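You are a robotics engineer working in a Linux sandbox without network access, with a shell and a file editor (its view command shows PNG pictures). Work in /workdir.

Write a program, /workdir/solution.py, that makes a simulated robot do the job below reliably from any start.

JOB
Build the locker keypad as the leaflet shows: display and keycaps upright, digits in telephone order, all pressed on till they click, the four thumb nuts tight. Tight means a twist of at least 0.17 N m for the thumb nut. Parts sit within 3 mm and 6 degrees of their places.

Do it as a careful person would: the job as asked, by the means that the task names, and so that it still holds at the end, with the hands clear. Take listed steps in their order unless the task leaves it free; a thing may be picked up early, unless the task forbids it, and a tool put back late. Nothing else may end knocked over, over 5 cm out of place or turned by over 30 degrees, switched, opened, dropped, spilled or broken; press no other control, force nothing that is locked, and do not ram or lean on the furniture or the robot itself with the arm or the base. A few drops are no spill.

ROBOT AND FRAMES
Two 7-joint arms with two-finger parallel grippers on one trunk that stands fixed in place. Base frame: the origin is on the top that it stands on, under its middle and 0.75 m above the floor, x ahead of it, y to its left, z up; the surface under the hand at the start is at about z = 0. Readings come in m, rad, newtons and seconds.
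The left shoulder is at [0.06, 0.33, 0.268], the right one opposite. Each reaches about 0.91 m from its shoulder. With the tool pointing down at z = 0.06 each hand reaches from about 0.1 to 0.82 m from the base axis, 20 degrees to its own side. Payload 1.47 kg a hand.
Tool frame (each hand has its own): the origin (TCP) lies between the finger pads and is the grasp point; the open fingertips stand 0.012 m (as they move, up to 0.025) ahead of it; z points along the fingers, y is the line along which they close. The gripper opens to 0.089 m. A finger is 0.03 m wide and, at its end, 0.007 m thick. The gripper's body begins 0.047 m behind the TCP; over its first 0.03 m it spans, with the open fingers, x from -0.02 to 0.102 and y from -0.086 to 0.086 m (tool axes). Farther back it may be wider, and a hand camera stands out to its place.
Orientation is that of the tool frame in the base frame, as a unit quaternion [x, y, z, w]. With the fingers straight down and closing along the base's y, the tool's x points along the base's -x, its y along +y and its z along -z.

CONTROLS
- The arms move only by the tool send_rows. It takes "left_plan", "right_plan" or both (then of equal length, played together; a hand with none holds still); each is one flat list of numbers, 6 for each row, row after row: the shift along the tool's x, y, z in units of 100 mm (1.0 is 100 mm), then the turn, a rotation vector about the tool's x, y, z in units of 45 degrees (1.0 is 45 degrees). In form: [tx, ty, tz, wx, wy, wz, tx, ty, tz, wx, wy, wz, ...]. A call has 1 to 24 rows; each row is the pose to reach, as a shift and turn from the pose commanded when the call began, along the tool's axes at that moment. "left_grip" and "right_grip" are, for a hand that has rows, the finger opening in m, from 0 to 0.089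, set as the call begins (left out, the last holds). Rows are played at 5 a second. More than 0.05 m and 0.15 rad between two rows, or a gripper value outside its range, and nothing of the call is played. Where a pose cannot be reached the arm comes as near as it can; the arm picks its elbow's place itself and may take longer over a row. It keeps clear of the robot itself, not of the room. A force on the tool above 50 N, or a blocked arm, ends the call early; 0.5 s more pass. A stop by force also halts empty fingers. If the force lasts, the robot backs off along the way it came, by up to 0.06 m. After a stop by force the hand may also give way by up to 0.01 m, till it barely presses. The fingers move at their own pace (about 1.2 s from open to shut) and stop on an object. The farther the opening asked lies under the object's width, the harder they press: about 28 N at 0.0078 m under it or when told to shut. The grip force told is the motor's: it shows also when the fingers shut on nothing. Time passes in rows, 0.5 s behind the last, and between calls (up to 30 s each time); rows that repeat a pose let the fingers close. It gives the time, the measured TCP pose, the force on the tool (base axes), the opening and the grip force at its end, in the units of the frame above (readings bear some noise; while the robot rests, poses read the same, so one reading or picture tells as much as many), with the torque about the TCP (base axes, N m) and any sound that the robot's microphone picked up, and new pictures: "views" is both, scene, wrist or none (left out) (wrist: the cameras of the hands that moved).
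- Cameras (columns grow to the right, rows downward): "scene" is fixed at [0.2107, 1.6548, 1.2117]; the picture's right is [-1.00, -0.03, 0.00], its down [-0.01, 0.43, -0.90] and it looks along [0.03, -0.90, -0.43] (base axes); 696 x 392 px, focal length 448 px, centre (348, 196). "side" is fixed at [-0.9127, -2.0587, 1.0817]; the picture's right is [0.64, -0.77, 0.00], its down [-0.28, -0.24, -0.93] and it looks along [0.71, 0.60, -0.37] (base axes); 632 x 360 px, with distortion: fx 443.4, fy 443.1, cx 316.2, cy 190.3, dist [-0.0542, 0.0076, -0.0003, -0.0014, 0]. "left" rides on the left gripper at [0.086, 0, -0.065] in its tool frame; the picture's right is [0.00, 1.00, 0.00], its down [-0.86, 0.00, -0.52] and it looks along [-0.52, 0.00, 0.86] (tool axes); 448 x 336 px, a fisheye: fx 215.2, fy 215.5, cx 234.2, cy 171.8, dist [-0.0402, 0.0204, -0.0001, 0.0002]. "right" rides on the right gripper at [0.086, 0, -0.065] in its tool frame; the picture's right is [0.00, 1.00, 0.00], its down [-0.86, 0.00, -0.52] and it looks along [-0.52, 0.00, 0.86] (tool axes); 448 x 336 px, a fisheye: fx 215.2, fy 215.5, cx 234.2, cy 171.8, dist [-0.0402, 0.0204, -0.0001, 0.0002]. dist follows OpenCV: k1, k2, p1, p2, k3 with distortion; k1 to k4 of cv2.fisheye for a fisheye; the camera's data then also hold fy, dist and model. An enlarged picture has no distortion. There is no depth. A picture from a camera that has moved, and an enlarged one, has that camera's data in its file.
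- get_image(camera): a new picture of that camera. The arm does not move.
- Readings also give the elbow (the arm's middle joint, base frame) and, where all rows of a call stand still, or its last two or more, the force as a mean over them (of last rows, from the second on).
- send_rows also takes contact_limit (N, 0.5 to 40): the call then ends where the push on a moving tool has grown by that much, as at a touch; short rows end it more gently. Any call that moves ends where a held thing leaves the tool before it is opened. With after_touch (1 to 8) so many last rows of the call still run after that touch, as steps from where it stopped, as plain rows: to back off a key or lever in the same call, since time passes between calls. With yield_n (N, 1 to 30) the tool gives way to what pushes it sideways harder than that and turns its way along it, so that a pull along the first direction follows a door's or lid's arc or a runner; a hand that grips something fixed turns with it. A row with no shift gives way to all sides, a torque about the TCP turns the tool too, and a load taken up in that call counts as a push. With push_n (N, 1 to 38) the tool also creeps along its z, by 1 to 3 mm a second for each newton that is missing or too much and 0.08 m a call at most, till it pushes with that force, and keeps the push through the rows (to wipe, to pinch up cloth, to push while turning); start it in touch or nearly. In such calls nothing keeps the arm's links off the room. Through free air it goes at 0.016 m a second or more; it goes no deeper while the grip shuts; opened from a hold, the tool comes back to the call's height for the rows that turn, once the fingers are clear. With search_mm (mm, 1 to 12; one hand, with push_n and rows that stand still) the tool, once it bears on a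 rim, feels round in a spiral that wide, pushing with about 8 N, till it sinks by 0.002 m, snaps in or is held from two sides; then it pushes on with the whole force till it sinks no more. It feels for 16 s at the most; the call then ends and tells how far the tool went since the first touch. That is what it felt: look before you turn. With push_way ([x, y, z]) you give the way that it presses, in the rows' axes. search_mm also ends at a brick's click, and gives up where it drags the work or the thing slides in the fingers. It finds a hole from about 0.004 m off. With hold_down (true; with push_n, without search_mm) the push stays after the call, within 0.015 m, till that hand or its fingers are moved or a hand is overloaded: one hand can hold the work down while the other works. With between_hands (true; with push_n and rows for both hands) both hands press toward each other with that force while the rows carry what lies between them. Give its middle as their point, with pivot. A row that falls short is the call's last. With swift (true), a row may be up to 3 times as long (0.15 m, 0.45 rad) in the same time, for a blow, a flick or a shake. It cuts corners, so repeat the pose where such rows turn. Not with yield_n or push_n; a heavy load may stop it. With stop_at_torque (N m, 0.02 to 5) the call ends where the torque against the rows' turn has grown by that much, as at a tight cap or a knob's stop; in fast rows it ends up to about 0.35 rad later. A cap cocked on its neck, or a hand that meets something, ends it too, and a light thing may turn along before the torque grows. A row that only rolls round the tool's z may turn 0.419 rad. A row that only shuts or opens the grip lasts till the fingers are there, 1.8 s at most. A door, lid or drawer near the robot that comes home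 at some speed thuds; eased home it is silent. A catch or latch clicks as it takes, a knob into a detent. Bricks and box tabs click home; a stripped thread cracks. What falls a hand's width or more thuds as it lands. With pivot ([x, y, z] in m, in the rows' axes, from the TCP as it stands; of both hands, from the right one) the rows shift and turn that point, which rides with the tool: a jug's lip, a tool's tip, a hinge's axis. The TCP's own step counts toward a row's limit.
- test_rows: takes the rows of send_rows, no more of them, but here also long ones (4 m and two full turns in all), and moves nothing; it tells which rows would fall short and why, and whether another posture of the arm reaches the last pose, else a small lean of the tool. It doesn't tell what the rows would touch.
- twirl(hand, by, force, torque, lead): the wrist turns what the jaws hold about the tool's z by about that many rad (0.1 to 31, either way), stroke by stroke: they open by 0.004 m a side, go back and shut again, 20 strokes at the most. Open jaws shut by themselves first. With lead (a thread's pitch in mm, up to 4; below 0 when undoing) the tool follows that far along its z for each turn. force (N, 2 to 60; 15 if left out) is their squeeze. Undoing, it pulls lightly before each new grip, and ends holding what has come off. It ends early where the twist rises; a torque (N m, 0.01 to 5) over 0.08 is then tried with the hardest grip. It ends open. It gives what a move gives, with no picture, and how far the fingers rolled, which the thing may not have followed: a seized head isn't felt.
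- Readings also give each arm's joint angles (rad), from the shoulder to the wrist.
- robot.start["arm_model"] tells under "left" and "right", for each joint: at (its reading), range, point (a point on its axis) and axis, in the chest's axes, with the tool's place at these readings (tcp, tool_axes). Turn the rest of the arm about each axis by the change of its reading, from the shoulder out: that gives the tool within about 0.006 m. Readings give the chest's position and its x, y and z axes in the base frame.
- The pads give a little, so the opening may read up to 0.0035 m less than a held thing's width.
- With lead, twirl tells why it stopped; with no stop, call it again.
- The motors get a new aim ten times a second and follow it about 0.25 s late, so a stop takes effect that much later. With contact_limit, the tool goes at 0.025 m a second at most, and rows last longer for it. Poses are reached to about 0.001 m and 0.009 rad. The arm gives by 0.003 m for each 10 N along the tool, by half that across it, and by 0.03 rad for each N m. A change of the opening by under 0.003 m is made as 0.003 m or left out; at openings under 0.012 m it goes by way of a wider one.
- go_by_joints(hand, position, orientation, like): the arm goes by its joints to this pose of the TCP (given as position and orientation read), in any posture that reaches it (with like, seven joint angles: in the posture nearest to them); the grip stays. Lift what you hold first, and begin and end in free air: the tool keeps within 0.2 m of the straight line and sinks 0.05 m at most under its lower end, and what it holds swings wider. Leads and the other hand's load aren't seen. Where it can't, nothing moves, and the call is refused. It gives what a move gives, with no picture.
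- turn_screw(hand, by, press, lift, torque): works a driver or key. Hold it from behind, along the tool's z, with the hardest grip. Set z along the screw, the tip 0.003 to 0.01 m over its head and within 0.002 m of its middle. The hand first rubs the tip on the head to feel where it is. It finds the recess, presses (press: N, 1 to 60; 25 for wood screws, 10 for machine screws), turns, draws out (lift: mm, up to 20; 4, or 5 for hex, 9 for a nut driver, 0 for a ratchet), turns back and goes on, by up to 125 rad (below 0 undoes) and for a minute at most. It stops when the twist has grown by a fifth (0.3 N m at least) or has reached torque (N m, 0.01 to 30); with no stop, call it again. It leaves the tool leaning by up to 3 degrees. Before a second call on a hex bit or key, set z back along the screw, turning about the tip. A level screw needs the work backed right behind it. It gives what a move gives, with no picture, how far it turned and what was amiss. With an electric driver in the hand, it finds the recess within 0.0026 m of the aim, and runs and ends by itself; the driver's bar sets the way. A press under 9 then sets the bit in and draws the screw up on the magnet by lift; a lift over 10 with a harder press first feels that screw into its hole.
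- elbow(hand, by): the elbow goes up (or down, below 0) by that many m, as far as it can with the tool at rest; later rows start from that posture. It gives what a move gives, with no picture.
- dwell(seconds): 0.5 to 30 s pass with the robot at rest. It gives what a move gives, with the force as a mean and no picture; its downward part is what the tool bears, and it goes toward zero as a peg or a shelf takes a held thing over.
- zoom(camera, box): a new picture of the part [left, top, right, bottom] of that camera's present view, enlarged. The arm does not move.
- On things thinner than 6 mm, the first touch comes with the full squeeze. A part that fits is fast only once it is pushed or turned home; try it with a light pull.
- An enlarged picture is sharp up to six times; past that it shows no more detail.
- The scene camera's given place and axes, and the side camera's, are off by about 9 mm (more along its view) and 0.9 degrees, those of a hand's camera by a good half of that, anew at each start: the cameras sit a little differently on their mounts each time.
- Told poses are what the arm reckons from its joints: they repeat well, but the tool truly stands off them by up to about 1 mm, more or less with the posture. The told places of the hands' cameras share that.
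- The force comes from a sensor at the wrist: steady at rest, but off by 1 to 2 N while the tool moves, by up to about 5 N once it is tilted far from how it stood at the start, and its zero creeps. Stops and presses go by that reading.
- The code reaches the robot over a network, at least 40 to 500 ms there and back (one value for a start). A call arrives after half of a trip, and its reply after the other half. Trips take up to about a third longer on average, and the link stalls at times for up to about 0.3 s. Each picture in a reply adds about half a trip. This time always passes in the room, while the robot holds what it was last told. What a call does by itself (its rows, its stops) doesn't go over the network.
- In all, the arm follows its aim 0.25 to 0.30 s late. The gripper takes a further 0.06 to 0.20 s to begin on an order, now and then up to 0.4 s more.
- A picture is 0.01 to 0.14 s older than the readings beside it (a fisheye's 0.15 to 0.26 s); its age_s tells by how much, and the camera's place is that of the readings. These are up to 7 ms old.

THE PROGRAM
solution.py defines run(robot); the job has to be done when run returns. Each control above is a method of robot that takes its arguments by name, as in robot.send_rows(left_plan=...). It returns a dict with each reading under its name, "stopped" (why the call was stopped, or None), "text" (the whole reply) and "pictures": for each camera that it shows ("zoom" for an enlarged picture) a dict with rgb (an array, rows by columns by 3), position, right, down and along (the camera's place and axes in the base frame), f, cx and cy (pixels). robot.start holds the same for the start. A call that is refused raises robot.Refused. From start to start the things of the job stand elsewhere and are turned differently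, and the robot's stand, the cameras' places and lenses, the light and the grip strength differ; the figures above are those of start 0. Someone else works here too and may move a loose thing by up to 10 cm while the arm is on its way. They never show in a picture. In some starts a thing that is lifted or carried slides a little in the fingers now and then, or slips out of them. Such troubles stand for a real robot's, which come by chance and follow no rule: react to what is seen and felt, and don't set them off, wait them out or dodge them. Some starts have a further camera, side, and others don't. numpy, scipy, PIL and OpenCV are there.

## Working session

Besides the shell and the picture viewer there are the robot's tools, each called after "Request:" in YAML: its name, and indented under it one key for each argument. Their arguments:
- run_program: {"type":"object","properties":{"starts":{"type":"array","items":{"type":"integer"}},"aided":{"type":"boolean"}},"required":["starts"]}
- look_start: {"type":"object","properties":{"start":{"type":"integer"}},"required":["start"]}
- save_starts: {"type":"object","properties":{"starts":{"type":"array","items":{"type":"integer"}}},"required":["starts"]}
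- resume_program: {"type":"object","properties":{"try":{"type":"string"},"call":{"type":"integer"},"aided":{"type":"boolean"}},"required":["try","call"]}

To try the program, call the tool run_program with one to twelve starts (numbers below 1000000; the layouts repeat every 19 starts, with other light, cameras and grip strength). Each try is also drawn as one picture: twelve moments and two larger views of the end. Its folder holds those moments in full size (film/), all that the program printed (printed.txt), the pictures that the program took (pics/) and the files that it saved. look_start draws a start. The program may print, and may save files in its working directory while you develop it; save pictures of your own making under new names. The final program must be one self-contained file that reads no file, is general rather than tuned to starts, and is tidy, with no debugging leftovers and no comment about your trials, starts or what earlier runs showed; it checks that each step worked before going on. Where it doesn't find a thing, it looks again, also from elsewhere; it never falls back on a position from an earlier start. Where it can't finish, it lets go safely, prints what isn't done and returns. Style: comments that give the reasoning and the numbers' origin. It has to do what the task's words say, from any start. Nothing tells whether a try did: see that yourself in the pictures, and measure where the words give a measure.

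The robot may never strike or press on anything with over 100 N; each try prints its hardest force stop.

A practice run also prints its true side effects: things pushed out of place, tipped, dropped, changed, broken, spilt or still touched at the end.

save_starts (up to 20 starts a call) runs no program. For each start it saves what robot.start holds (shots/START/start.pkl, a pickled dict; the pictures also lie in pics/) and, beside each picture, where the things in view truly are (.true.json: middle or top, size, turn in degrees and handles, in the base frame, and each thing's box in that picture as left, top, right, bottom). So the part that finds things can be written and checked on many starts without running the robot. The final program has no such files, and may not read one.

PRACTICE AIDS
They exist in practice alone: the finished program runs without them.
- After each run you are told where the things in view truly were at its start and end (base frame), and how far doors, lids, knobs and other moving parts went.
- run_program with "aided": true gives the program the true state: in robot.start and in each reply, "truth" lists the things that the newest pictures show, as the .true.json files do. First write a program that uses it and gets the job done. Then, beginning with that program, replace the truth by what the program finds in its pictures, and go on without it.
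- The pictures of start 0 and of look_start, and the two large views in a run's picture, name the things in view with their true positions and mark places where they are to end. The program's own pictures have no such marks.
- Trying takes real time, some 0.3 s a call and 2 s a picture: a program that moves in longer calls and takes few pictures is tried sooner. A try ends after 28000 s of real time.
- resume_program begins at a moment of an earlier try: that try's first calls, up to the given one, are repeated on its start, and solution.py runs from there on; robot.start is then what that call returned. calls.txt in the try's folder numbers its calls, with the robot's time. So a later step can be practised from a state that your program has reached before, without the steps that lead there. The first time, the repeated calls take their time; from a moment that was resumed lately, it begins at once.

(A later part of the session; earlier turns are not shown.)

```bash
cd /workdir; cat src/c_vision.py; cut -c1-170 src/c_wprints.py
```

```text
# ---------------------------------------------------------------- pictures

# How far a pose may be off its guess (m and rad, along and about x, y, z).
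ON_A_SURFACE = np.array([5 * MM, 5 * MM, 0.5 * MM, 0.002, 0.002, 0.05])
ANYHOW = np.array([5 * MM, 5 * MM, 5 * MM, 0.1, 0.1, 0.1])


class View:
    """An enlarged (distortion-free) picture from a hand's camera."""

    def __init__(self, picture, arm):
        self.image = picture["rgb"].astype(np.float32)
        self.f = picture["f"]
        self.centre = np.array([picture["cx"], picture["cy"]]) - 0.5  # told from the pixels' corner
        axes = np.c_[picture["right"], picture["down"], picture["along"]]
        self.told = Pose(picture["position"], Rotation.from_matrix(axes).as_matrix())
        self.arm = arm
        self.fingers = [solid.moved(arm.pose) for solid in gripper(arm.opening, camera=False)]

    @property
    def camera(self):
        return self.told @ self.arm.mount

    def project(self, points):
        camera = self.camera
        q = (points - camera.p) @ camera.R
        return self.centre + self.f * q[..., :2] / np.maximum(q[..., 2:], 1e-3)

    def inside(self, pixels, margin=3):
        return (pixels.min(-1) > margin) & (pixels.max(-1) < len(self.image) - 1 - margin)

    def sample(self, pixels, image=None):
        pixels = pixels.astype(np.float32)
        return cv2.remap(self.image if image is None else image, pixels[..., 0], pixels[..., 1],
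                         cv2.INTER_CUBIC, borderMode=cv2.BORDER_REPLICATE)

    def tints(self):
        """Per pixel its warmth (red over blue), greenness and brightness, all as logarithms,
        so that exposure and colour cast only add a constant."""
        r, g, b = cv2.split(np.log(cv2.GaussianBlur(self.image, (0, 0), 1.0) + 6))
        return cv2.merge([r - b, g - (r + b) / 2, (r + g + b) / 3])

    def nearest_edges(self):
        """For eight directions of an edge, every pixel's way (columns, rows) to the nearest such edge.
        The brightness has to change by some 5 % a pixel; shadows and grain stay below that."""
        tints = cv2.GaussianBlur(self.tints, (0, 0), 0.8) * np.float32([1.5, 1.5, 1])
        dx, dy = (cv2.Sobel(tints, cv2.CV_32F, *order) / 8 for order in ((1, 0), (0, 1)))
        xx, yy, xy = (dx * dx).sum(2), (dy * dy).sum(2), (dx * dy).sum(2)
        normal = 0.5 * np.arctan2(2 * xy, xx - yy)
        strength = 1000 * np.sqrt(xx + yy)
        edges = cv2.Canny(*[(strength * f(normal)).astype(np.int16) for f in (np.cos, np.sin)], 30, 55, L2gradient=True)
        pixels, ways = np.indices(edges.shape, np.int16)[::-1].transpose(1, 2, 0), []
        for k in range(8):
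            layer = (edges > 0) & (abs(np.cos(normal - k * np.pi / 8)) < np.sin(19 * DEG))
            layer[0, 0] = True
            labels = cv2.distanceTransformWithLabels(np.uint8(~layer), cv2.DIST_L2, 5, labelType=cv2.DIST_LABEL_PIXEL)[1]
            ways.append((pixels[layer][labels - 1] - pixels).clip(-127, 127).astype(np.int8))
        return np.array(ways)


def search(shape, guesses, views, slacks, freedom, axes=np.eye(3), blockers=()):
    """Draws many guesses at once onto the nearest like edges in the views, within each of the
    shrinking slacks (m) in turn, and drops the worst on the way. freedom (m, rad, along and about
    the axes) limits the steps. Gives the best pose and the share of its edges that were met."""
    places, turns = np.array([g.p for g in guesses]), np.array([g.R for g in guesses])
    stiffness = np.kron(np.eye(2), axes.T) / np.array(freedom)[:, None]
    for slack in np.repeat(slacks, 2):
        matrix, pull, met, expected = stiffness.T @ stiffness, 0, 0, 4
        for view in views:
            camera = view.camera
            points, directions, weights = shape.edges_from(np.einsum("nji,nj->ni", turns, camera.p - places))
            onto = np.float32(turns.transpose(0, 2, 1) @ camera.R)
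            arms, d = points @ onto, directions @ onto
            q = arms + np.float32((places - camera.p) @ camera.R)[:, None]
            depth = np.maximum(q[..., 2:], 0.01)
            at = q[..., :2] / depth
            along = unit(d[..., :2] - at * d[..., 2:])
            layer = np.round(np.arctan2(along[..., 1], along[..., 0]) * 8 / np.pi).astype(int) % 8
            pixels = np.round(view.f * at + view.centre).astype(int)
            weights = weights * view.inside(pixels)
            if blockers:
                weights = weights * ~hidden(guesses[0].apply(points), camera.p, blockers)
            pixels = pixels.clip(0, len(view.image) - 1)
            way = view.nearest_edges[layer, pixels[..., 1], pixels[..., 0]] * depth / view.f
            normal = along[..., ::-1] * np.float32([-1, 1])
            slope = np.dstack([normal, -(normal * at).sum(2)])
            rows = np.dstack([slope, np.cross(arms, slope)]) @ np.float32(np.kron(np.eye(2), camera.R.T))
            hit = weights / (1 + (way ** 2).sum(2) / (slack + depth[..., 0] / view.f) ** 2) ** 2
            weighted = (rows * hit[..., None]).transpose(0, 2, 1) / slack ** 2
            matrix, pull = matrix + weighted @ rows, pull + weighted @ (way * normal).sum(2, keepdims=True)
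            met, expected = met + hit.sum(1), expected + weights.sum(1)
        step = np.linalg.solve(matrix, pull)[..., 0]
        best = np.argsort(-met / expected)[:max(8, int(0.6 * len(places)))]
        places, turns = (places + step[:, :3])[best], (turn(step[:, 3:]) @ turns)[best]
    return Pose(places[0], turns[0]), (met / expected).max()


def find_edges(view, points, directions, thin, reach):
    """Looks across each expected edge for the real one, up to reach pixels away.
    Gives the found pixels, the edges' normals and their contrast (0 where none was found)."""
    at = view.project(points)
    along = unit(view.project(points + 0.1 * MM * directions) - at)
    normal = np.c_[-along[:, 1], along[:, 0]]
    steps = np.arange(-reach - 2, reach + 2.01, 0.25)
    across = at[:, None] + steps[:, None] * normal[:, None]
    profile = sum(view.sample(across + side * along[:, None]) for side in (-1.2, 0, 1.2)) / 3
    # Grey levels per pixel: the colour's slope for an edge, the brightness's bend for a line.
    response = 4 * np.linalg.norm(ndimage.gaussian_filter1d(profile, 3, axis=1, order=1), axis=2)
    response[thin] = -32 * ndimage.gaussian_filter1d(profile[thin].mean(2), 3, axis=1, order=2)
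    before, here, after = response[:, :-2], response[:, 1:-1], response[:, 2:]
    peaks = (here >= before) & (here > after) & (abs(steps[1:-1]) <= reach) & (here > 2)
    merit = peaks * np.sqrt(abs(here)) * np.exp(-(steps[1:-1] / reach) ** 2)
    best = np.arange(len(at)), merit.argmax(1)
    a, b, c = before[best], here[best], after[best]
    offset = steps[1:-1][best[1]] + np.clip(0.125 * (a - c) / np.minimum(a - 2 * b + c, -1e-6), -0.25, 0.25)
    return at + offset[:, None] * normal, normal, np.where(merit[best] > 0, b, 0)


def visible_edges(shape, pose, view, blockers):
    """The shape's edge points that this view shows, in the base frame."""
    edges, thin = shape.seen_from(pose.inverse().apply(view.camera.p))
    points, directions = pose.apply(edges[:, :3]), edges[:, 3:] @ pose.R.T
    shown = view.inside(view.project(points)) & ~hidden(points, view.camera.p, [*blockers, *view.fingers])
    # Next to a pad the light fades, and the shade's border would be taken for the edge.
    shown &= np.min([finger.distance(points) for finger in view.fingers], 0) > 3 * MM
    return points[shown], directions[shown], thin[shown]


def fit(shape, pose, views, reaches, freedom, axes=np.eye(3), blockers=(), prior=None, calibrate=None):
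    """Moves a pose till the shape's edges lie on those in the views (Gauss-Newton, with
    the edges sought anew within each of the shrinking reaches, in pixels).

    freedom tells how far (m, rad, along and about the axes) the pose may be off the prior.
    The told places of several views disagree by some 0.3 mm, so each gets a shift of its own.
    With an arm to calibrate, its camera's mount is corrected too.
    Gives the pose and the share of the visible edge points that were found on their place.
    """
    prior, shifts, share = prior or pose, np.zeros((len(views), 3)), 0.0
    spreads = [*freedom, *np.repeat([8 * MM, 0.6 * DEG] if calibrate else [1e-7] * 2, 3), *[0.3 * MM] * shifts.size]
    stiffness = np.kron(np.eye(4 + len(views)), axes.T) / np.array(spreads)[:, None]
    for reach in reaches:
        matches, expected = [], 0
        for k, view in enumerate(views):
            seen = pose.shifted(shifts[k])
            points, directions, thin = visible_edges(shape, seen, view, blockers)
            expected += len(points)
            if len(points):
                pixels, normals, contrast = find_edges(view, points, directions, thin, reach)
                ok = contrast > 0
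                matches.append((k, seen.inverse().apply(points[ok]), pixels[ok], normals[ok], contrast[ok]))
        if sum(len(match[1]) for match in matches) < 8:
            return pose, 0.0
        for _ in range(4):
            mount = calibrate.mount if calibrate else Pose()
            rows = [stiffness]
            errors = [stiffness @ np.r_[pose.p - prior.p, rotvec(pose.R @ prior.R.T), mount.p, rotvec(mount.R), shifts.ravel()]]
            on_place = 0
            for k, local, pixels, normals, contrast in matches:
                view, points = views[k], pose.apply(local) + shifts[k]
                camera = view.camera
                q = (points - camera.p) @ camera.R
                error = ((view.project(points) - pixels) * normals).sum(1)
                own = np.c_[normals, -(normals * q[:, :2]).sum(1) / q[:, 2]] * view.f / q[:, 2:]
                slope = own @ camera.R.T
                # Cauchy weights; faint edges count less, and neighbours share their errors.
                weight = 0.5 * np.sqrt(np.minimum(contrast / 10, 4) / (1 + (error / (0.3 * reach)) ** 2))
                rows.append(np.c_[slope, np.cross(points - pose.p, slope), -own, -np.cross(q, own),
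                                  np.kron(np.eye(len(views))[k], slope)] * weight[:, None])
                errors.append(error * weight)
                on_place += (abs(error) < 0.6 + 0.25 * MM * view.f / q[:, 2]).sum()
            step = np.linalg.lstsq(np.vstack(rows), -np.concatenate(errors), rcond=None)[0].reshape(-1, 3)
            pose, shifts = Pose(pose.p + step[0], turn(step[1]) @ pose.R), shifts + step[4:]
            if calibrate:
                calibrate.mount = mount @ Pose(step[2], turn(step[3]))
        share = on_place / max(expected, 20)
    return pose, share


def scattered(pose, spread, count, axes=np.eye(3)):
    """The pose and guesses round it, spread (m, rad) along and about the axes."""
    steps = np.random.default_rng(0).normal(size=(count, 2, 3)) * np.reshape(spread, (2, 3)) @ axes.T
    return [pose] + [Pose(pose.p + shift, turn(twist) @ pose.R) for shift, twist in steps[1:]]


def locate(shape, pose, views, freedom, axes=np.eye(3), blockers=(), count=24):
    """Finds a shape that is expected about a pose; gives its pose and the share of its edges found."""
    guesses = scattered(pose, 0.6 * freedom, count, axes)
    near = search(shape, guesses, views, (2.5 * MM, 1.2 * MM, 0.6 * MM), freedom, axes, blockers)[0]
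    return fit(shape, near, views, (4, 2.5, 1.5), freedom, axes, blockers, pose)


# ---------------------------------------------------------------- reading the prints
# The outlines of the keys' signs, traced from enlarged pictures: corners in tenths of a mm to the
# right and up from the face's middle. Every sign is underlined.

SIGNS = {
    "1": "22,102 -11,102 -54,74 -54,48 -12,73 -12,-44 -55,-44 -55,-70 61,-70 61,-44 22,-44",
    "2": "-35,96 -52,80 -61,55 -27,53 -17,74 6,77 19,67 21,48 12,32 -41,-16 -61,-44 -61,-70 58,-70 58,-42 -22,-42 "
         "-11,-27 38,15 53,39 55,64 46,85 25,100 -8,103",
    "3": "-21,102 -48,87 -62,56 -28,54 -21,70 -4,77 17,71 21,47 8,33 -20,30 -20,5 10,3 24,-9 23,-32 8,-44 -19,-41 "
         "-31,-19 -64,-22 -55,-47 -38,-63 -10,-70 27,-67 51,-50 60,-19 49,7 21,19 43,29 54,47 53,71 41,91 15,102",
    "4": "6,102 -67,-9 -67,-34 12,-34 11,-70 44,-70 44,-34 67,-34 67,-9 44,-9 44,102 | 12,69 11,-9 -39,-9",
    "5": "-52,103 -57,7 -26,7 -9,17 12,16 25,1 25,-25 11,-43 -16,-42 -30,-22 -63,-25 -52,-52 -26,-68 13,-70 44,-56 "
         "60,-28 60,6 47,31 24,44 -3,45 -24,35 -21,77 51,77 51,103",
    "6": "-19,101 -46,80 -59,42 -59,-11 -48,-46 -24,-67 12,-71 41,-58 56,-34 58,-1 48,25 25,40 -5,40 -29,24 -22,62 "
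         "-5,76 14,74 23,59 55,64 41,91 17,103 | 9,16 22,3 25,-19 20,-36 7,-45 -11,-43 -23,-26 -25,-1 -13,14",
    "7": "58,102 -60,102 -60,75 25,75 -12,16 -30,-29 -36,-70 0,-70 5,-31 20,13 58,77",
    "8": "-27,100 -50,84 -58,57 -50,33 -30,21 -51,9 -61,-13 -58,-40 -43,-60 -13,-70 28,-67 53,-49 61,-19 52,8 28,21 "
         "46,31 56,52 52,79 35,96 8,103 | -11,9 13,8 25,-6 24,-32 14,-45 -10,-47 -25,-35 -26,-5 | -10,79 9,78 20,69 "
         "21,46 11,33 -11,32 -23,45 -22,69",
    "9": "-19,102 -46,88 -59,63 -59,29 -46,2 -21,-9 7,-6 26,8 20,-26 6,-43 -16,-42 -27,-27 -58,-31 -47,-54 -29,-67 "
         "2,-71 29,-62 48,-39 58,0 56,54 41,87 16,102 | 5,76 18,64 24,41 17,21 -3,14 -20,22 -27,41 -24,63 -12,75",
    "C": "-13,102 -44,91 -66,71 -77,40 -78,2 -69,-31 -49,-55 -17,-69 27,-69 61,-54 82,-23 51,-12 37,-32 16,-43 "
         "-13,-41 -34,-24 -44,9 -39,49 -20,70 10,75 34,67 49,47 80,56 60,86 28,101",
    "0": "-2,103 -32,96 -51,73 -59,35 -57,-17 -44,-52 -19,-69 17,-69 43,-51 56,-14 57,41 47,78 28,97 | 5,76 18,66 "
         "24,35 22,-21 11,-42 -13,-43 -24,-20 -25,46 -16,73",
    "K": "8,58 8,-26 25,-26 26,4 36,12 67,-27 87,-26 48,22 85,57 64,58 26,19 26,58 | -50,60 -77,52 -90,32 -91,4 "
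         "-81,-17 -62,-27 -37,-28 -17,-18 -6,2 -6,31 -20,53 | -38,45 -25,32 -23,10 -29,-7 -44,-15 -65,-10 -73,9 "
         "-71,32 -59,45"}
UNDERLINE = [(-7, -8.9), (7.1, -8.9), (7.1, -10.66), (-7, -10.66)]
INK = {key: [np.array([corner.split(",") for corner in loop.split()], float) / 10 for loop in sign.split("|")] + [UNDERLINE]
       for key, sign in SIGNS.items()}
# The display shows a line of text above six dashes.
INK["display"] = [[(x - 4.05, -8.75), (x + 4.05, -8.75), (x + 4.05, -10.4), (x - 4.05, -10.4)] for x in np.arange(-27.4, 28, 10.8)]
PIXEL = 0.5  # mm of a face to a pixel of its picture


def detail(picture):
    """Leaves out what changes slowly over a face, as glare and shade do."""
    return picture - cv2.GaussianBlur(picture, (0, 0), 3 / PIXEL)


@functools.cache
def drawn(label):
    """A small picture of a print. The digits and dashes are dark on light, C and OK white on colour."""
    half = (36, 13) if label == "display" else (11, 12)
    fine = np.zeros((20 * half[1], 20 * half[0]), np.float32)
    cv2.fillPoly(fine, [np.int32(10 * (np.multiply(loop, [1, -1]) + half)) for loop in INK[label]], 1)
    if label == "display":
        fine[20:120, 45:-45] = 0.4  # the text blurs to a grey band
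    picture = cv2.resize(fine, None, fx=0.1 / PIXEL, fy=0.1 / PIXEL, interpolation=cv2.INTER_AREA)
    return detail(picture if label in ("C", "K") else -picture)


@functools.cache
def printed(shape, label):
    """The shape with the edges of its print, which are much sharper than its own rounded ones."""
    top = shape.solids[0].high[2] / MM
    # A chord meets the curve that it stands for at 0.21 of its length from either end.
    edges = [outline([(up, -right) for right, up in loop], top, 2.5, 0.21) for loop in INK[label]]
    return SmallShape(shape.name, [shape.table, between(np.vstack(edges), Z, Z)], shape.solids)


def likeness(shape, pose, view, labels):
    """How well each print correlates with the part's face in this view, give or take 1.5 mm."""
    rows, columns = np.add(drawn(labels[0]).shape, 6)
    x, y = np.meshgrid(*[(n / 2 - 0.5 - np.arange(n)) * PIXEL * MM for n in (rows, columns)], indexing="ij")
    pixels = view.project(pose.apply(np.dstack([x, y, np.full_like(x, shape.solids[0].high[2])])))
    face = view.sample(pixels, view.tints)[..., 2]
    face = detail(np.pad(face[3:-3, 3:-3], 3, "edge"))
    return np.array([cv2.matchTemplate(face, drawn(label), cv2.TM_CCOEFF_NORMED).max() for label in labels])


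def read_print(shape, pose, views):
    """Tries every way round that a cap's or the display's box can be. Gives the pose that has the
    print upright, the print's label and its correlation, which is low if no print is seen."""
    labels = KEY_ORDER if shape is CAP else ["display"]
    best = pose, None, 0.0
    for yaw, over in itertools.product(range(0, 360, 90 if shape is CAP else 180), (0, np.pi)):
        turned = pose @ Pose(R=turn(yaw * DEG * Z) @ turn(over * X))
        # A face counts the less the more it is seen edge on, and not at all within 15 degrees of that.
        weights = [max(unit(view.camera.p - pose.p) @ turned.R[:, 2] - 0.25, 0) for view in views]
        if any(weights):
            merit = np.average([likeness(shape, turned, view, labels) for view in views], 0, weights)
            if merit.max() > best[2]:
                best = turned, labels[merit.argmax()], merit.max()
    return best


def recognise(shape, pose, views):
    """The exact pose of a cap or the display and its label. Where no print is seen the label
    is None, and the large face that is best seen is taken for the underside."""
    upright, label, correlation = read_print(shape, pose, views)
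    log('   read', label, round(correlation, 2), ps(upright))
    if correlation > (0.5 if shape is CAP else 0.25):
        upright, share = locate(printed(shape, label), upright, views, ANYHOW * [0.4, 0.4, 0.4, 2, 2, 0.5])
        again = read_print(shape, upright, views)
        log('   again', again[1], round(again[2], 2), round(share, 2), ps(upright))
        # The right print correlates by 0.85 or more (the display's, only sketched, by 0.6).
        if share > 0.75 and again[1] == label and again[2] > (0.72 if shape is CAP else 0.3):
            return again[:2]
    facing = max((unit(view.camera.p - pose.p) @ pose.R[:, 2] for view in views), key=abs)
    return pose @ Pose(R=turn(np.pi * X * (facing > 0))), None


def way_up(pose, views):
    """A nut's exact pose. Its disc looks the same from both sides, but the mouth of its dark
    hole lies 4 mm farther out on the side of the boss, which a slanting view shows."""
    def merit(pose, share):
        for view in views:
            facing = unit(view.camera.p - pose.p) @ pose.R[:, 2]
            rings = np.array([circle(0, 0, 5.5 if facing > 0 else -9.5, radius, 16)[:, :3] for radius in (1.8, 3.8)])
            hole, face = view.sample(view.project(pose.apply(rings)), view.tints)[..., 2].mean(1)
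            share += abs(facing) * (face - hole) / len(views)
        return share

    both = [fit(NUT, pose @ Pose(R=turn(over * X)), views, (3, 2), ANYHOW * 0.3) for over in (0, np.pi)]
    log('   way up', [round(merit(*b), 2) for b in both], [round(b[1], 2) for b in both])
    return max(both, key=lambda found: merit(*found))[0]


def levelled(pose):
    """A nut's tilt is seen only to some 2 degrees, and at rest it has none or over 30."""
    upright = np.sign(pose.R[2, 2]) * Z
    return Pose(pose.p, turn(swing(pose.R[:, 2], upright)) @ pose.R) if abs(pose.R[2, 2]) > np.cos(15 * DEG) else pose
```

```bash
cd /workdir; cp solution.py old/final_050.py; rm -rf old/src_050; cp -r src old/src_050; grep -n "log(\|note(\| st(\|checkpoint" solution.py; df -h /workdir | tail -1
```

```text
381:        r, g, b = cv2.split(np.log(cv2.GaussianBlur(self.image, (0, 0), 1.0) + 6))
/dev/vda        252G   12G   70G  15% /
```

Request:
run_program:
  starts: [153,155,156,158,160,163,164,165,166,168,169,170]

```text
start 153: the program ran to its end; ended at 1539 s after 832 calls; force stops 0; side effects: none; picture: runs/050_start153/film.png
truly, at the start (base frame, m): grey keypad housing middle [0.37, 0.18, 0.032], turned -90.0 degrees; green circuit board middle [0.36, -0.01, 0.025], turned -90.0 degrees; front plate middle [0.37, 0.415, 0.035], turned -90.0 degrees; display middle [0.472, 0.611, 0.021], turned 130.0 degrees; thumb nut middle [0.161, 0.454, 0.008], turned -119.0 degrees; thumb nut middle [0.164, 0.503, 0.008], turned -39.0 degrees; thumb nut middle [0.312, 0.579, 0.02], turned -97.0 degrees; thumb nut middle [0.16, 0.61, 0.008], turned 115.0 degrees; one keycap middle [0.374, -0.134, 0.02], turned 31.0 degrees; two keycap middle [0.176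, -0.272, 0.008], turned 5.0 degrees; three keycap middle [0.532, -0.076, 0.02], turned 170.0 degrees; four keycap middle [0.317, -0.164, 0.02], turned 115.0 degrees; five keycap middle [0.55, -0.215, 0.02], turned 82.0 degrees; six keycap middle [0.204, -0.223, 0.02], turned 105.0 degrees; seven keycap middle [0.275, -0.289, 0.008], turned -78.0 degrees; eight keycap middle [0.445, -0.171, 0.02], turned -74.0 degrees
truly, at the end (base frame, m): grey keypad housing middle [0.369, 0.18, 0.032], turned -90.0 degrees; green circuit board middle [0.36, 0.179, 0.037], turned -90.0 degrees; front plate middle [0.36, 0.179, 0.053], turned -90.0 degrees; display middle [0.454, 0.179, 0.035], turned -90.0 degrees; thumb nut middle [0.224, 0.246, 0.048], turned 59.0 degrees; thumb nut middle [0.498, 0.114, 0.048], turned -96.0 degrees; thumb nut middle [0.498, 0.246, 0.048], turned 11.0 degrees; thumb nut middle [0.224, 0.114, 0.048], turned -7.0 degrees; one keycap middle [0.4, 0.223, 0.051], turned -90.0 degrees; two keycap middle [0.4, 0.179, 0.051], turned -90.0 degrees; three keycap middle [0.4, 0.135, 0.051], turned -90.0 degrees; four keycap middle [0.356, 0.223, 0.051], turned -90.0 degrees; five keycap middle [0.356, 0.179, 0.051], turned -90.0 degrees; six keycap middle [0.356, 0.135, 0.051], turned -90.0 degrees; seven keycap middle [0.312, 0.223, 0.051], turned -90.0 degrees; eight keycap middle [0.312, 0.179, 0.051], turned -90.0 degrees
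The keypad is built.

start 155: the program ran to its end; ended at 1391 s after 812 calls; force stops 0; side effects: none; picture: runs/050_start155/film.png
truly, at the start (base frame, m): grey keypad housing middle [0.37, 0.08, 0.032], turned -90.0 degrees; green circuit board middle [0.36, -0.11, 0.025], turned -90.0 degrees; front plate middle [0.37, 0.315, 0.035], turned -90.0 degrees; display middle [0.396, 0.536, 0.02], turned 63.0 degrees; thumb nut middle [0.176, 0.303, 0.008], turned -88.0 degrees; thumb nut middle [0.228, 0.461, 0.02], turned -152.0 degrees; thumb nut middle [0.179, 0.251, 0.008], turned -43.0 degrees; thumb nut middle [0.268, 0.512, 0.02], turned -156.0 degrees; one keycap middle [0.517, -0.301, 0.02], turned 34.0 degrees; two keycap middle [0.296, -0.357, 0.02], turned -76.0 degrees; three keycap middle [0.411, -0.27, 0.02], turned 112.0 degrees; four keycap middle [0.206, -0.279, 0.02], turned 83.0 degrees; five keycap middle [0.489, -0.381, 0.015], turned -1.0 degrees; six keycap middle [0.263, -0.299, 0.02], turned -34.0 degrees; seven keycap middle [0.328, -0.225, 0.02], turned -87.0 degrees; eight keycap middle [0.559, -0.208, 0.02], turned 123.0 degrees
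truly, at the end (base frame, m): grey keypad housing middle [0.371, 0.081, 0.032], turned -90.0 degrees; green circuit board middle [0.362, 0.08, 0.037], turned -90.0 degrees; front plate middle [0.363, 0.081, 0.053], turned -91.0 degrees; display middle [0.456, 0.08, 0.035], turned -91.0 degrees; thumb nut middle [0.225, 0.016, 0.048], turned 130.0 degrees; thumb nut middle [0.499, 0.014, 0.048], turned 58.0 degrees; thumb nut middle [0.226, 0.148, 0.048], turned 72.0 degrees; thumb nut middle [0.5, 0.146, 0.048], turned -107.0 degrees; one keycap middle [0.402, 0.124, 0.051], turned -90.0 degrees; two keycap middle [0.402, 0.08, 0.051], turned -91.0 degrees; three keycap middle [0.402, 0.036, 0.051], turned -91.0 degrees; four keycap middle [0.358, 0.124, 0.051], turned -91.0 degrees; five keycap middle [0.358, 0.08, 0.051], turned -90.0 degrees; six keycap middle [0.358, 0.036, 0.051], turned -90.0 degrees; seven keycap middle [0.314, 0.125, 0.051], turned -90.0 degrees; eight keycap middle [0.314, 0.081, 0.051], turned -91.0 degrees
The keypad is built.

start 156: the program ran to its end; ended at 1553 s after 861 calls; force stops 0; side effects: none; picture: runs/050_start156/film.png
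truly, at the start (base frame, m): grey keypad housing middle [0.37, 0.18, 0.032], turned -90.0 degrees; green circuit board middle [0.36, -0.01, 0.025], turned -90.0 degrees; front plate middle [0.37, 0.415, 0.035], turned -90.0 degrees; display middle [0.568, 0.569, 0.021], turned -83.0 degrees; thumb nut middle [0.164, 0.27, 0.008], turned -168.0 degrees; thumb nut middle [0.178, 0.415, 0.008], turned -132.0 degrees; thumb nut middle [0.174, 0.487, 0.008], turned -70.0 degrees; thumb nut middle [0.162, 0.599, 0.008], turned -96.0 degrees; one keycap middle [0.535, -0.125, 0.02], turned 155.0 degrees; two keycap middle [0.224, -0.203, 0.02], turned 116.0 degrees; three keycap middle [0.36, -0.252, 0.02], turned 44.0 degrees; four keycap middle [0.184, -0.042, 0.015], turned -44.0 degrees; five keycap middle [0.512, -0.191, 0.02], turned 145.0 degrees; six keycap middle [0.171, -0.179, 0.008], turned 95.0 degrees; seven keycap middle [0.275, -0.288, 0.008], turned 175.0 degrees; eight keycap middle [0.547, -0.285, 0.014], turned 170.0 degrees
truly, at the end (base frame, m): grey keypad housing middle [0.37, 0.181, 0.032], turned -90.0 degrees; green circuit board middle [0.362, 0.181, 0.037], turned -90.0 degrees; front plate middle [0.362, 0.182, 0.053], turned -90.0 degrees; display middle [0.456, 0.181, 0.035], turned -90.0 degrees; thumb nut middle [0.226, 0.114, 0.048], turned 119.0 degrees; thumb nut middle [0.498, 0.248, 0.048], turned 117.0 degrees; thumb nut middle [0.5, 0.116, 0.048], turned 119.0 degrees; thumb nut middle [0.224, 0.246, 0.048], turned -9.0 degrees; one keycap middle [0.402, 0.225, 0.051], turned -90.0 degrees; two keycap middle [0.402, 0.181, 0.051], turned -89.0 degrees; three keycap middle [0.402, 0.137, 0.051], turned -90.0 degrees; four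 keycap middle [0.358, 0.225, 0.051], turned -90.0 degrees; five keycap middle [0.358, 0.181, 0.051], turned -90.0 degrees; six keycap middle [0.358, 0.137, 0.051], turned -89.0 degrees; seven keycap middle [0.314, 0.225, 0.051], turned -90.0 degrees; eight keycap middle [0.314, 0.181, 0.051], turned -90.0 degrees
The keypad is built.

start 158: the program ran to its end; ended at 1466 s after 810 calls; force stops 0; side effects: none; picture: runs/050_start158/film.png
truly, at the start (base frame, m): grey keypad housing middle [0.37, -0.07, 0.032], turned -90.0 degrees; green circuit board middle [0.36, -0.26, 0.025], turned -90.0 degrees; front plate middle [0.37, 0.165, 0.035], turned -90.0 degrees; display middle [0.354, 0.342, 0.021], turned -101.0 degrees; thumb nut middle [0.171, 0.215, 0.008], turned -17.0 degrees; thumb nut middle [0.235, 0.346, 0.02], turned -57.0 degrees; thumb nut middle [0.191, 0.272, 0.01], turned -20.0 degrees; thumb nut middle [0.214, 0.391, 0.01], turned 144.0 degrees; one keycap middle [0.523, -0.467, 0.02], turned -173.0 degrees; two keycap middle [0.185, -0.491, 0.014], turned -170.0 degrees; three keycap middle [0.517, -0.397, 0.02], turned -37.0 degrees; four keycap middle [0.345, -0.472, 0.02], turned -26.0 degrees; five keycap middle [0.552, -0.54, 0.008], turned -176.0 degrees; six keycap middle [0.28, -0.507, 0.02], turned 175.0 degrees; seven keycap middle [0.202, -0.262, 0.02], turned -26.0 degrees; eight keycap middle [0.419, -0.393, 0.02], turned -73.0 degrees
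truly, at the end (base frame, m): grey keypad housing middle [0.368, -0.071, 0.032], turned -90.0 degrees; green circuit board middle [0.36, -0.072, 0.037], turned -90.0 degrees; front plate middle [0.361, -0.072, 0.053], turned -90.0 degrees; display middle [0.454, -0.072, 0.035], turned -90.0 degrees; thumb nut middle [0.224, -0.138, 0.048], turned -67.0 degrees; thumb nut middle [0.497, -0.005, 0.048], turned 8.0 degrees; thumb nut middle [0.223, -0.006, 0.048], turned 103.0 degrees; thumb nut middle [0.498, -0.137, 0.048], turned 83.0 degrees; one keycap middle [0.4, -0.028, 0.051], turned -90.0 degrees; two keycap middle [0.4, -0.072, 0.051], turned -90.0 degrees; three keycap middle [0.401, -0.116, 0.051], turned -90.0 degrees; four keycap middle [0.356, -0.028, 0.051], turned -90.0 degrees; five keycap middle [0.356, -0.072, 0.051], turned -90.0 degrees; six keycap middle [0.357, -0.116, 0.051], turned -90.0 degrees; seven keycap middle [0.312, -0.028, 0.051], turned -90.0 degrees; eight keycap middle [0.312, -0.072, 0.051], turned -90.0 degrees
The keypad is built.

start 160: the program ran to its end; ended at 1586 s after 893 calls; force stops 0; side effects: none; picture: runs/050_start160/film.png
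truly, at the start (base frame, m): grey keypad housing middle [0.345, 0.215, 0.032], turned 94.0 degrees; green circuit board middle [0.36, -0.01, 0.025], turned -90.0 degrees; front plate middle [0.37, 0.415, 0.035], turned -90.0 degrees; display middle [0.402, 0.582, 0.021], turned -152.0 degrees; thumb nut middle [0.167, 0.55, 0.008], turned -5.0 degrees; thumb nut middle [0.173, 0.477, 0.008], turned -44.0 degrees; thumb nut middle [0.259, 0.534, 0.02], turned -19.0 degrees; thumb nut middle [0.249, 0.61, 0.02], turned -144.0 degrees; one keycap middle [0.396, -0.184, 0.02], turned -85.0 degrees; two keycap middle [0.196, -0.286, 0.008], turned 7.0 degrees; three keycap middle [0.464, -0.125, 0.02], turned -87.0 degrees; four keycap middle [0.318, -0.179, 0.02], turned -64.0 degrees; five keycap middle [0.54, -0.153, 0.02], turned -166.0 degrees; six keycap middle [0.32, -0.113, 0.02], turned 166.0 degrees; seven keycap middle [0.18, -0.133, 0.008], turned -107.0 degrees; eight keycap middle [0.529, -0.087, 0.02], turned 136.0 degrees
truly, at the end (base frame, m): grey keypad housing middle [0.345, 0.214, 0.032], turned 94.0 degrees; green circuit board middle [0.352, 0.214, 0.037], turned 94.0 degrees; front plate middle [0.353, 0.214, 0.053], turned 94.0 degrees; display middle [0.258, 0.207, 0.035], turned 94.0 degrees; thumb nut middle [0.211, 0.27, 0.048], turned 113.0 degrees; thumb nut middle [0.484, 0.29, 0.048], turned 178.0 degrees; thumb nut middle [0.221, 0.139, 0.048], turned -49.0 degrees; thumb nut middle [0.494, 0.158, 0.048], turned 42.0 degrees; one keycap middle [0.315, 0.167, 0.051], turned 94.0 degrees; two keycap middle [0.312, 0.211, 0.051], turned 95.0 degrees; three keycap middle [0.309, 0.255, 0.051], turned 94.0 degrees; four keycap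 middle [0.359, 0.171, 0.051], turned 94.0 degrees; five keycap middle [0.356, 0.214, 0.051], turned 94.0 degrees; six keycap middle [0.353, 0.258, 0.051], turned 94.0 degrees; seven keycap middle [0.403, 0.174, 0.051], turned 94.0 degrees; eight keycap middle [0.4, 0.218, 0.051], turned 94.0 degrees
Looking anew, as the thumb nut is not rightly in the fingers.
The keypad is built.

start 163: the program ran to its end; ended at 1557 s after 878 calls; force stops 0; side effects: none; picture: runs/050_start163/film.png
truly, at the start (base frame, m): grey keypad housing middle [0.37, 0.08, 0.032], turned -90.0 degrees; green circuit board middle [0.36, -0.11, 0.025], turned -90.0 degrees; front plate middle [0.37, 0.315, 0.035], turned -90.0 degrees; display middle [0.521, 0.477, 0.021], turned 21.0 degrees; thumb nut middle [0.157, 0.525, 0.008], turned 94.0 degrees; thumb nut middle [0.21, 0.431, 0.02], turned -153.0 degrees; thumb nut middle [0.296, 0.546, 0.008], turned 144.0 degrees; thumb nut middle [0.325, 0.449, 0.02], turned 116.0 degrees; one keycap middle [0.557, -0.281, 0.02], turned 25.0 degrees; two keycap middle [0.184, -0.208, 0.015], turned -137.0 degrees; three keycap middle [0.509, -0.173, 0.02], turned -177.0 degrees; four keycap middle [0.205, -0.274, 0.02], turned -157.0 degrees; five keycap middle [0.5, -0.365, 0.02], turned -172.0 degrees; six keycap middle [0.257, -0.326, 0.02], turned -80.0 degrees; seven keycap middle [0.321, -0.305, 0.02], turned -144.0 degrees; eight keycap middle [0.403, -0.39, 0.008], turned 117.0 degrees
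truly, at the end (base frame, m): grey keypad housing middle [0.369, 0.08, 0.032], turned -90.0 degrees; green circuit board middle [0.36, 0.08, 0.037], turned -90.0 degrees; front plate middle [0.362, 0.08, 0.053], turned -90.0 degrees; display middle [0.454, 0.079, 0.035], turned -90.0 degrees; thumb nut middle [0.224, 0.015, 0.048], turned -147.0 degrees; thumb nut middle [0.224, 0.147, 0.048], turned 103.0 degrees; thumb nut middle [0.498, 0.014, 0.048], turned -93.0 degrees; thumb nut middle [0.498, 0.146, 0.048], turned -145.0 degrees; one keycap middle [0.401, 0.124, 0.051], turned -90.0 degrees; two keycap middle [0.4, 0.08, 0.051], turned -90.0 degrees; three keycap middle [0.4, 0.036, 0.051], turned -91.0 degrees; four keycap middle [0.357, 0.124, 0.051], turned -91.0 degrees; five keycap middle [0.356, 0.08, 0.051], turned -90.0 degrees; six keycap middle [0.356, 0.036, 0.051], turned -90.0 degrees; seven keycap middle [0.313, 0.124, 0.051], turned -90.0 degrees; eight keycap middle [0.312, 0.08, 0.051], turned -90.0 degrees
Looking anew, as the thumb nut is not where it was.
The keypad is built.

start 164: the program ran to its end; ended at 1829 s after 944 calls; force stops 0; side effects: none; picture: runs/050_start164/film.png
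truly, at the start (base frame, m): grey keypad housing middle [0.37, 0.18, 0.032], turned -90.0 degrees; green circuit board middle [0.36, -0.01, 0.025], turned -90.0 degrees; front plate middle [0.37, 0.415, 0.035], turned -90.0 degrees; display middle [0.513, 0.644, 0.018], turned 117.0 degrees; thumb nut middle [0.177, 0.36, 0.008], turned 25.0 degrees; thumb nut middle [0.17, 0.61, 0.008], turned -118.0 degrees; thumb nut middle [0.184, 0.453, 0.008], turned -22.0 degrees; thumb nut middle [0.281, 0.595, 0.02], turned 66.0 degrees; one keycap middle [0.465, -0.121, 0.02], turned -48.0 degrees; two keycap middle [0.188, -0.059, 0.015], turned 93.0 degrees; three keycap middle [0.57, -0.063, 0.02], turned 147.0 degrees; four keycap middle [0.282, -0.195, 0.02], turned -6.0 degrees; five keycap middle [0.474, -0.29, 0.008], turned 94.0 degrees; six keycap middle [0.169, 0.13, 0.008], turned 94.0 degrees; seven keycap middle [0.264, -0.135, 0.02], turned -41.0 degrees; eight keycap middle [0.517, -0.129, 0.02], turned 115.0 degrees
truly, at the end (base frame, m): grey keypad housing middle [0.37, 0.18, 0.032], turned -90.0 degrees; green circuit board middle [0.361, 0.179, 0.037], turned -90.0 degrees; front plate middle [0.362, 0.179, 0.053], turned -90.0 degrees; display middle [0.455, 0.18, 0.035], turned -90.0 degrees; thumb nut middle [0.225, 0.114, 0.048], turned 114.0 degrees; thumb nut middle [0.224, 0.246, 0.048], turned 81.0 degrees; thumb nut middle [0.499, 0.114, 0.048], turned -168.0 degrees; thumb nut middle [0.498, 0.246, 0.048], turned 111.0 degrees; one keycap middle [0.401, 0.224, 0.051], turned -90.0 degrees; two keycap middle [0.401, 0.18, 0.051], turned -90.0 degrees; three keycap middle [0.401, 0.136, 0.051], turned -90.0 degrees; four keycap middle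 [0.357, 0.223, 0.051], turned -90.0 degrees; five keycap middle [0.357, 0.179, 0.051], turned -90.0 degrees; six keycap middle [0.357, 0.135, 0.051], turned -90.0 degrees; seven keycap middle [0.313, 0.223, 0.051], turned -90.0 degrees; eight keycap middle [0.313, 0.179, 0.051], turned -90.0 degrees
Looking anew, as the right arm was stopped in row 7 (right hand): the held thing left the tool; the commanded pose is now the measured one.
Looking anew, as the left arm was stopped in row 7 (left hand): the held thing left the tool; the commanded pose is now the measured one.
The keypad is built.

start 165: the program ran to its end; ended at 1610 s after 907 calls; force stops 0; side effects: none; picture: runs/050_start165/film.png
truly, at the start (base frame, m): grey keypad housing middle [0.37, -0.02, 0.032], turned -90.0 degrees; green circuit board middle [0.36, -0.21, 0.025], turned -90.0 degrees; front plate middle [0.37, 0.215, 0.035], turned -90.0 degrees; display middle [0.441, 0.422, 0.021], turned 89.0 degrees; thumb nut middle [0.233, 0.445, 0.008], turned 129.0 degrees; thumb nut middle [0.162, 0.41, 0.008], turned 21.0 degrees; thumb nut middle [0.282, 0.344, 0.02], turned 177.0 degrees; thumb nut middle [0.172, 0.157, 0.008], turned 48.0 degrees; one keycap middle [0.38, -0.339, 0.02], turned -30.0 degrees; two keycap middle [0.179, -0.387, 0.008], turned -69.0 degrees; three keycap middle [0.384, -0.432, 0.02], turned -135.0 degrees; four keycap middle [0.272, -0.443, 0.02], turned 107.0 degrees; five keycap middle [0.452, -0.406, 0.02], turned -166.0 degrees; six keycap middle [0.242, -0.375, 0.02], turned -92.0 degrees; seven keycap middle [0.169, -0.124, 0.008], turned 11.0 degrees; eight keycap middle [0.518, -0.484, 0.014], turned 85.0 degrees
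truly, at the end (base frame, m): grey keypad housing middle [0.369, -0.019, 0.032], turned -90.0 degrees; green circuit board middle [0.361, -0.018, 0.037], turned -90.0 degrees; front plate middle [0.361, -0.018, 0.053], turned -90.0 degrees; display middle [0.455, -0.018, 0.035], turned -90.0 degrees; thumb nut middle [0.498, -0.085, 0.048], turned 72.0 degrees; thumb nut middle [0.224, -0.084, 0.048], turned 27.0 degrees; thumb nut middle [0.498, 0.047, 0.048], turned -38.0 degrees; thumb nut middle [0.224, 0.048, 0.048], turned 139.0 degrees; one keycap middle [0.401, 0.026, 0.051], turned -90.0 degrees; two keycap middle [0.401, -0.018, 0.051], turned -90.0 degrees; three keycap middle [0.401, -0.062, 0.051], turned -90.0 degrees; four keycap middle [0.357, 0.026, 0.051], turned -90.0 degrees; five keycap middle [0.357, -0.018, 0.051], turned -90.0 degrees; six keycap middle [0.357, -0.062, 0.051], turned -90.0 degrees; seven keycap middle [0.313, 0.026, 0.051], turned -90.0 degrees; eight keycap middle [0.313, -0.018, 0.051], turned -90.0 degrees
Looking anew, as the display is not where it was.
The keypad is built.

start 166: the program ran to its end; ended at 1565 s after 928 calls; force stops 0; side effects: none; picture: runs/050_start166/film.png
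truly, at the start (base frame, m): grey keypad housing middle [0.37, -0.02, 0.032], turned -90.0 degrees; green circuit board middle [0.36, -0.21, 0.025], turned -90.0 degrees; front plate middle [0.37, 0.215, 0.035], turned -90.0 degrees; display middle [0.385, 0.432, 0.021], turned -98.0 degrees; thumb nut middle [0.166, 0.188, 0.008], turned 139.0 degrees; thumb nut middle [0.178, 0.138, 0.008], turned 119.0 degrees; thumb nut middle [0.202, 0.369, 0.02], turned 2.0 degrees; thumb nut middle [0.332, 0.344, 0.02], turned 111.0 degrees; one keycap middle [0.555, -0.35, 0.02], turned -103.0 degrees; two keycap middle [0.284, -0.391, 0.02], turned 171.0 degrees; three keycap middle [0.514, -0.446, 0.02], turned 83.0 degrees; four keycap middle [0.177, -0.419, 0.014], turned 81.0 degrees; five keycap middle [0.382, -0.316, 0.02], turned -61.0 degrees; six keycap middle [0.215, -0.319, 0.02], turned 48.0 degrees; seven keycap middle [0.328, -0.325, 0.02], turned -87.0 degrees; eight keycap middle [0.489, -0.38, 0.02], turned 79.0 degrees
truly, at the end (base frame, m): grey keypad housing middle [0.369, -0.018, 0.032], turned -91.0 degrees; green circuit board middle [0.361, -0.017, 0.037], turned -91.0 degrees; front plate middle [0.361, -0.019, 0.053], turned -91.0 degrees; display middle [0.455, -0.018, 0.035], turned -91.0 degrees; thumb nut middle [0.224, -0.083, 0.048], turned 77.0 degrees; thumb nut middle [0.225, 0.049, 0.048], turned -159.0 degrees; thumb nut middle [0.498, -0.085, 0.048], turned -173.0 degrees; thumb nut middle [0.499, 0.047, 0.048], turned -159.0 degrees; one keycap middle [0.401, 0.026, 0.051], turned -91.0 degrees; two keycap middle [0.401, -0.018, 0.051], turned -91.0 degrees; three keycap middle [0.4, -0.062, 0.051], turned -91.0 degrees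; four keycap middle [0.357, 0.027, 0.051], turned -91.0 degrees; five keycap middle [0.357, -0.017, 0.051], turned -91.0 degrees; six keycap middle [0.356, -0.061, 0.051], turned -90.0 degrees; seven keycap middle [0.313, 0.027, 0.051], turned -91.0 degrees; eight keycap middle [0.313, -0.017, 0.051], turned -90.0 degrees
Looking anew, as the display is not where it was.
Looking anew, as the keycap is not rightly in the fingers.
The keypad is built.

start 168: the program ran to its end; ended at 1647 s after 1048 calls; force stops 0; side effects: none; picture: runs/050_start168/film.png
truly, at the start (base frame, m): grey keypad housing middle [0.37, 0.18, 0.032], turned -90.0 degrees; green circuit board middle [0.36, -0.01, 0.025], turned -90.0 degrees; front plate middle [0.37, 0.415, 0.035], turned -90.0 degrees; display middle [0.485, 0.583, 0.021], turned 9.0 degrees; thumb nut middle [0.183, 0.516, 0.008], turned 128.0 degrees; thumb nut middle [0.208, 0.666, 0.008], turned 0.0 degrees; thumb nut middle [0.167, 0.446, 0.008], turned 55.0 degrees; thumb nut middle [0.267, 0.644, 0.008], turned -84.0 degrees; one keycap middle [0.444, -0.168, 0.02], turned -156.0 degrees; two keycap middle [0.235, -0.156, 0.02], turned 89.0 degrees; three keycap middle [0.559, -0.194, 0.02], turned -6.0 degrees; four keycap middle [0.169, -0.264, 0.008], turned -81.0 degrees; five keycap middle [0.404, -0.223, 0.02], turned 56.0 degrees; six keycap middle [0.186, -0.065, 0.015], turned 167.0 degrees; seven keycap middle [0.344, -0.181, 0.02], turned 32.0 degrees; eight keycap middle [0.534, -0.142, 0.02], turned -116.0 degrees
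truly, at the end (base frame, m): grey keypad housing middle [0.369, 0.18, 0.032], turned -90.0 degrees; green circuit board middle [0.361, 0.18, 0.037], turned -90.0 degrees; front plate middle [0.362, 0.181, 0.053], turned -90.0 degrees; display middle [0.455, 0.18, 0.035], turned -90.0 degrees; thumb nut middle [0.225, 0.114, 0.048], turned 57.0 degrees; thumb nut middle [0.499, 0.115, 0.048], turned -2.0 degrees; thumb nut middle [0.224, 0.246, 0.048], turned -112.0 degrees; thumb nut middle [0.498, 0.247, 0.048], turned 55.0 degrees; one keycap middle [0.401, 0.224, 0.051], turned -90.0 degrees; two keycap middle [0.401, 0.18, 0.051], turned -90.0 degrees; three keycap middle [0.401, 0.136, 0.051], turned -90.0 degrees; four keycap middle [0.357, 0.224, 0.051], turned -90.0 degrees; five keycap middle [0.357, 0.18, 0.051], turned -90.0 degrees; six keycap middle [0.357, 0.136, 0.051], turned -90.0 degrees; seven keycap middle [0.313, 0.224, 0.051], turned -90.0 degrees; eight keycap middle [0.313, 0.18, 0.051], turned -90.0 degrees
Looking anew, as row 1 steps farther than a row can; nothing moved.
Looking anew, as the right arm has no way to a view of the table.
Looking anew, as the right arm has no way to a view of the table.
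Looking anew, as the right arm has no way to a view of the table.
The keypad is built.

start 169: the program ran to its end; ended at 1874 s after 915 calls; force stops 0; side effects: none; picture: runs/050_start169/film.png
truly, at the start (base frame, m): grey keypad housing middle [0.37, 0.08, 0.032], turned -90.0 degrees; green circuit board middle [0.36, -0.11, 0.025], turned -90.0 degrees; front plate middle [0.37, 0.315, 0.035], turned -90.0 degrees; display middle [0.425, 0.54, 0.019], turned 109.0 degrees; thumb nut middle [0.278, 0.545, 0.008], turned -40.0 degrees; thumb nut middle [0.206, 0.488, 0.02], turned -175.0 degrees; thumb nut middle [0.323, 0.486, 0.02], turned 135.0 degrees; thumb nut middle [0.207, 0.433, 0.02], turned 61.0 degrees; one keycap middle [0.545, -0.331, 0.02], turned -59.0 degrees; two keycap middle [0.19, -0.311, 0.015], turned -1.0 degrees; three keycap middle [0.377, -0.3, 0.02], turned -115.0 degrees; four keycap middle [0.179, -0.147, 0.008], turned 93.0 degrees; five keycap middle [0.536, -0.17, 0.02], turned 74.0 degrees; six keycap middle [0.18, -0.073, 0.014], turned -108.0 degrees; seven keycap middle [0.31, -0.266, 0.02], turned -136.0 degrees; eight keycap middle [0.478, -0.341, 0.02], turned 69.0 degrees
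truly, at the end (base frame, m): grey keypad housing middle [0.369, 0.081, 0.032], turned -90.0 degrees; green circuit board middle [0.361, 0.081, 0.037], turned -90.0 degrees; front plate middle [0.36, 0.082, 0.053], turned -90.0 degrees; display middle [0.455, 0.08, 0.035], turned -90.0 degrees; thumb nut middle [0.498, 0.015, 0.048], turned -104.0 degrees; thumb nut middle [0.224, 0.016, 0.048], turned 172.0 degrees; thumb nut middle [0.498, 0.147, 0.048], turned -133.0 degrees; thumb nut middle [0.224, 0.148, 0.048], turned -60.0 degrees; one keycap middle [0.401, 0.124, 0.051], turned -90.0 degrees; two keycap middle [0.401, 0.081, 0.051], turned -90.0 degrees; three keycap middle [0.401, 0.037, 0.051], turned -90.0 degrees; four keycap middle [0.357, 0.125, 0.051], turned -91.0 degrees; five keycap middle [0.357, 0.081, 0.051], turned -90.0 degrees; six keycap middle [0.357, 0.037, 0.051], turned -90.0 degrees; seven keycap middle [0.313, 0.125, 0.051], turned -90.0 degrees; eight keycap middle [0.313, 0.081, 0.051], turned -90.0 degrees
Looking anew, as the keycap is not rightly in the fingers.
The keypad is built.

start 170: the program ran to its end; ended at 1501 s after 861 calls; force stops 0; side effects: none; picture: runs/050_start170/film.png
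truly, at the start (base frame, m): grey keypad housing middle [0.37, 0.18, 0.032], turned -90.0 degrees; green circuit board middle [0.36, -0.01, 0.025], turned -90.0 degrees; front plate middle [0.37, 0.415, 0.035], turned -90.0 degrees; display middle [0.566, 0.593, 0.021], turned -73.0 degrees; thumb nut middle [0.164, 0.614, 0.008], turned 103.0 degrees; thumb nut middle [0.187, 0.485, 0.008], turned -85.0 degrees; thumb nut middle [0.237, 0.584, 0.02], turned -76.0 degrees; thumb nut middle [0.187, 0.397, 0.008], turned -113.0 degrees; one keycap middle [0.462, -0.288, 0.014], turned -110.0 degrees; two keycap middle [0.344, -0.125, 0.02], turned 58.0 degrees; three keycap middle [0.552, -0.113, 0.02], turned 19.0 degrees; four keycap middle [0.255, -0.175, 0.02], turned 36.0 degrees; five keycap middle [0.515, -0.196, 0.02], turned 67.0 degrees; six keycap middle [0.337, -0.256, 0.02], turned -65.0 degrees; seven keycap middle [0.179, -0.177, 0.008], turned 102.0 degrees; eight keycap middle [0.351, -0.181, 0.02], turned 40.0 degrees
truly, at the end (base frame, m): grey keypad housing middle [0.37, 0.18, 0.032], turned -90.0 degrees; green circuit board middle [0.362, 0.179, 0.037], turned -90.0 degrees; front plate middle [0.362, 0.18, 0.053], turned -90.0 degrees; display middle [0.456, 0.179, 0.035], turned -90.0 degrees; thumb nut middle [0.225, 0.114, 0.048], turned 55.0 degrees; thumb nut middle [0.225, 0.246, 0.048], turned 105.0 degrees; thumb nut middle [0.499, 0.246, 0.048], turned 49.0 degrees; thumb nut middle [0.499, 0.114, 0.048], turned 73.0 degrees; one keycap middle [0.402, 0.223, 0.051], turned -90.0 degrees; two keycap middle [0.402, 0.179, 0.051], turned -90.0 degrees; three keycap middle [0.402, 0.135, 0.051], turned -90.0 degrees; four keycap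 middle [0.358, 0.223, 0.051], turned -90.0 degrees; five keycap middle [0.358, 0.179, 0.051], turned -90.0 degrees; six keycap middle [0.358, 0.135, 0.051], turned -90.0 degrees; seven keycap middle [0.314, 0.223, 0.051], turned -90.0 degrees; eight keycap middle [0.314, 0.179, 0.051], turned -90.0 degrees
Looking anew, as a finger met something on its way to the thumb nut.
Looking anew, as the keycap is not where it was.
Looking anew, as the right arm was stopped in row 7 (right hand): the arm was blocked (forearm on something outside); the commanded pose is now the measured one.
The keypad is built.
```

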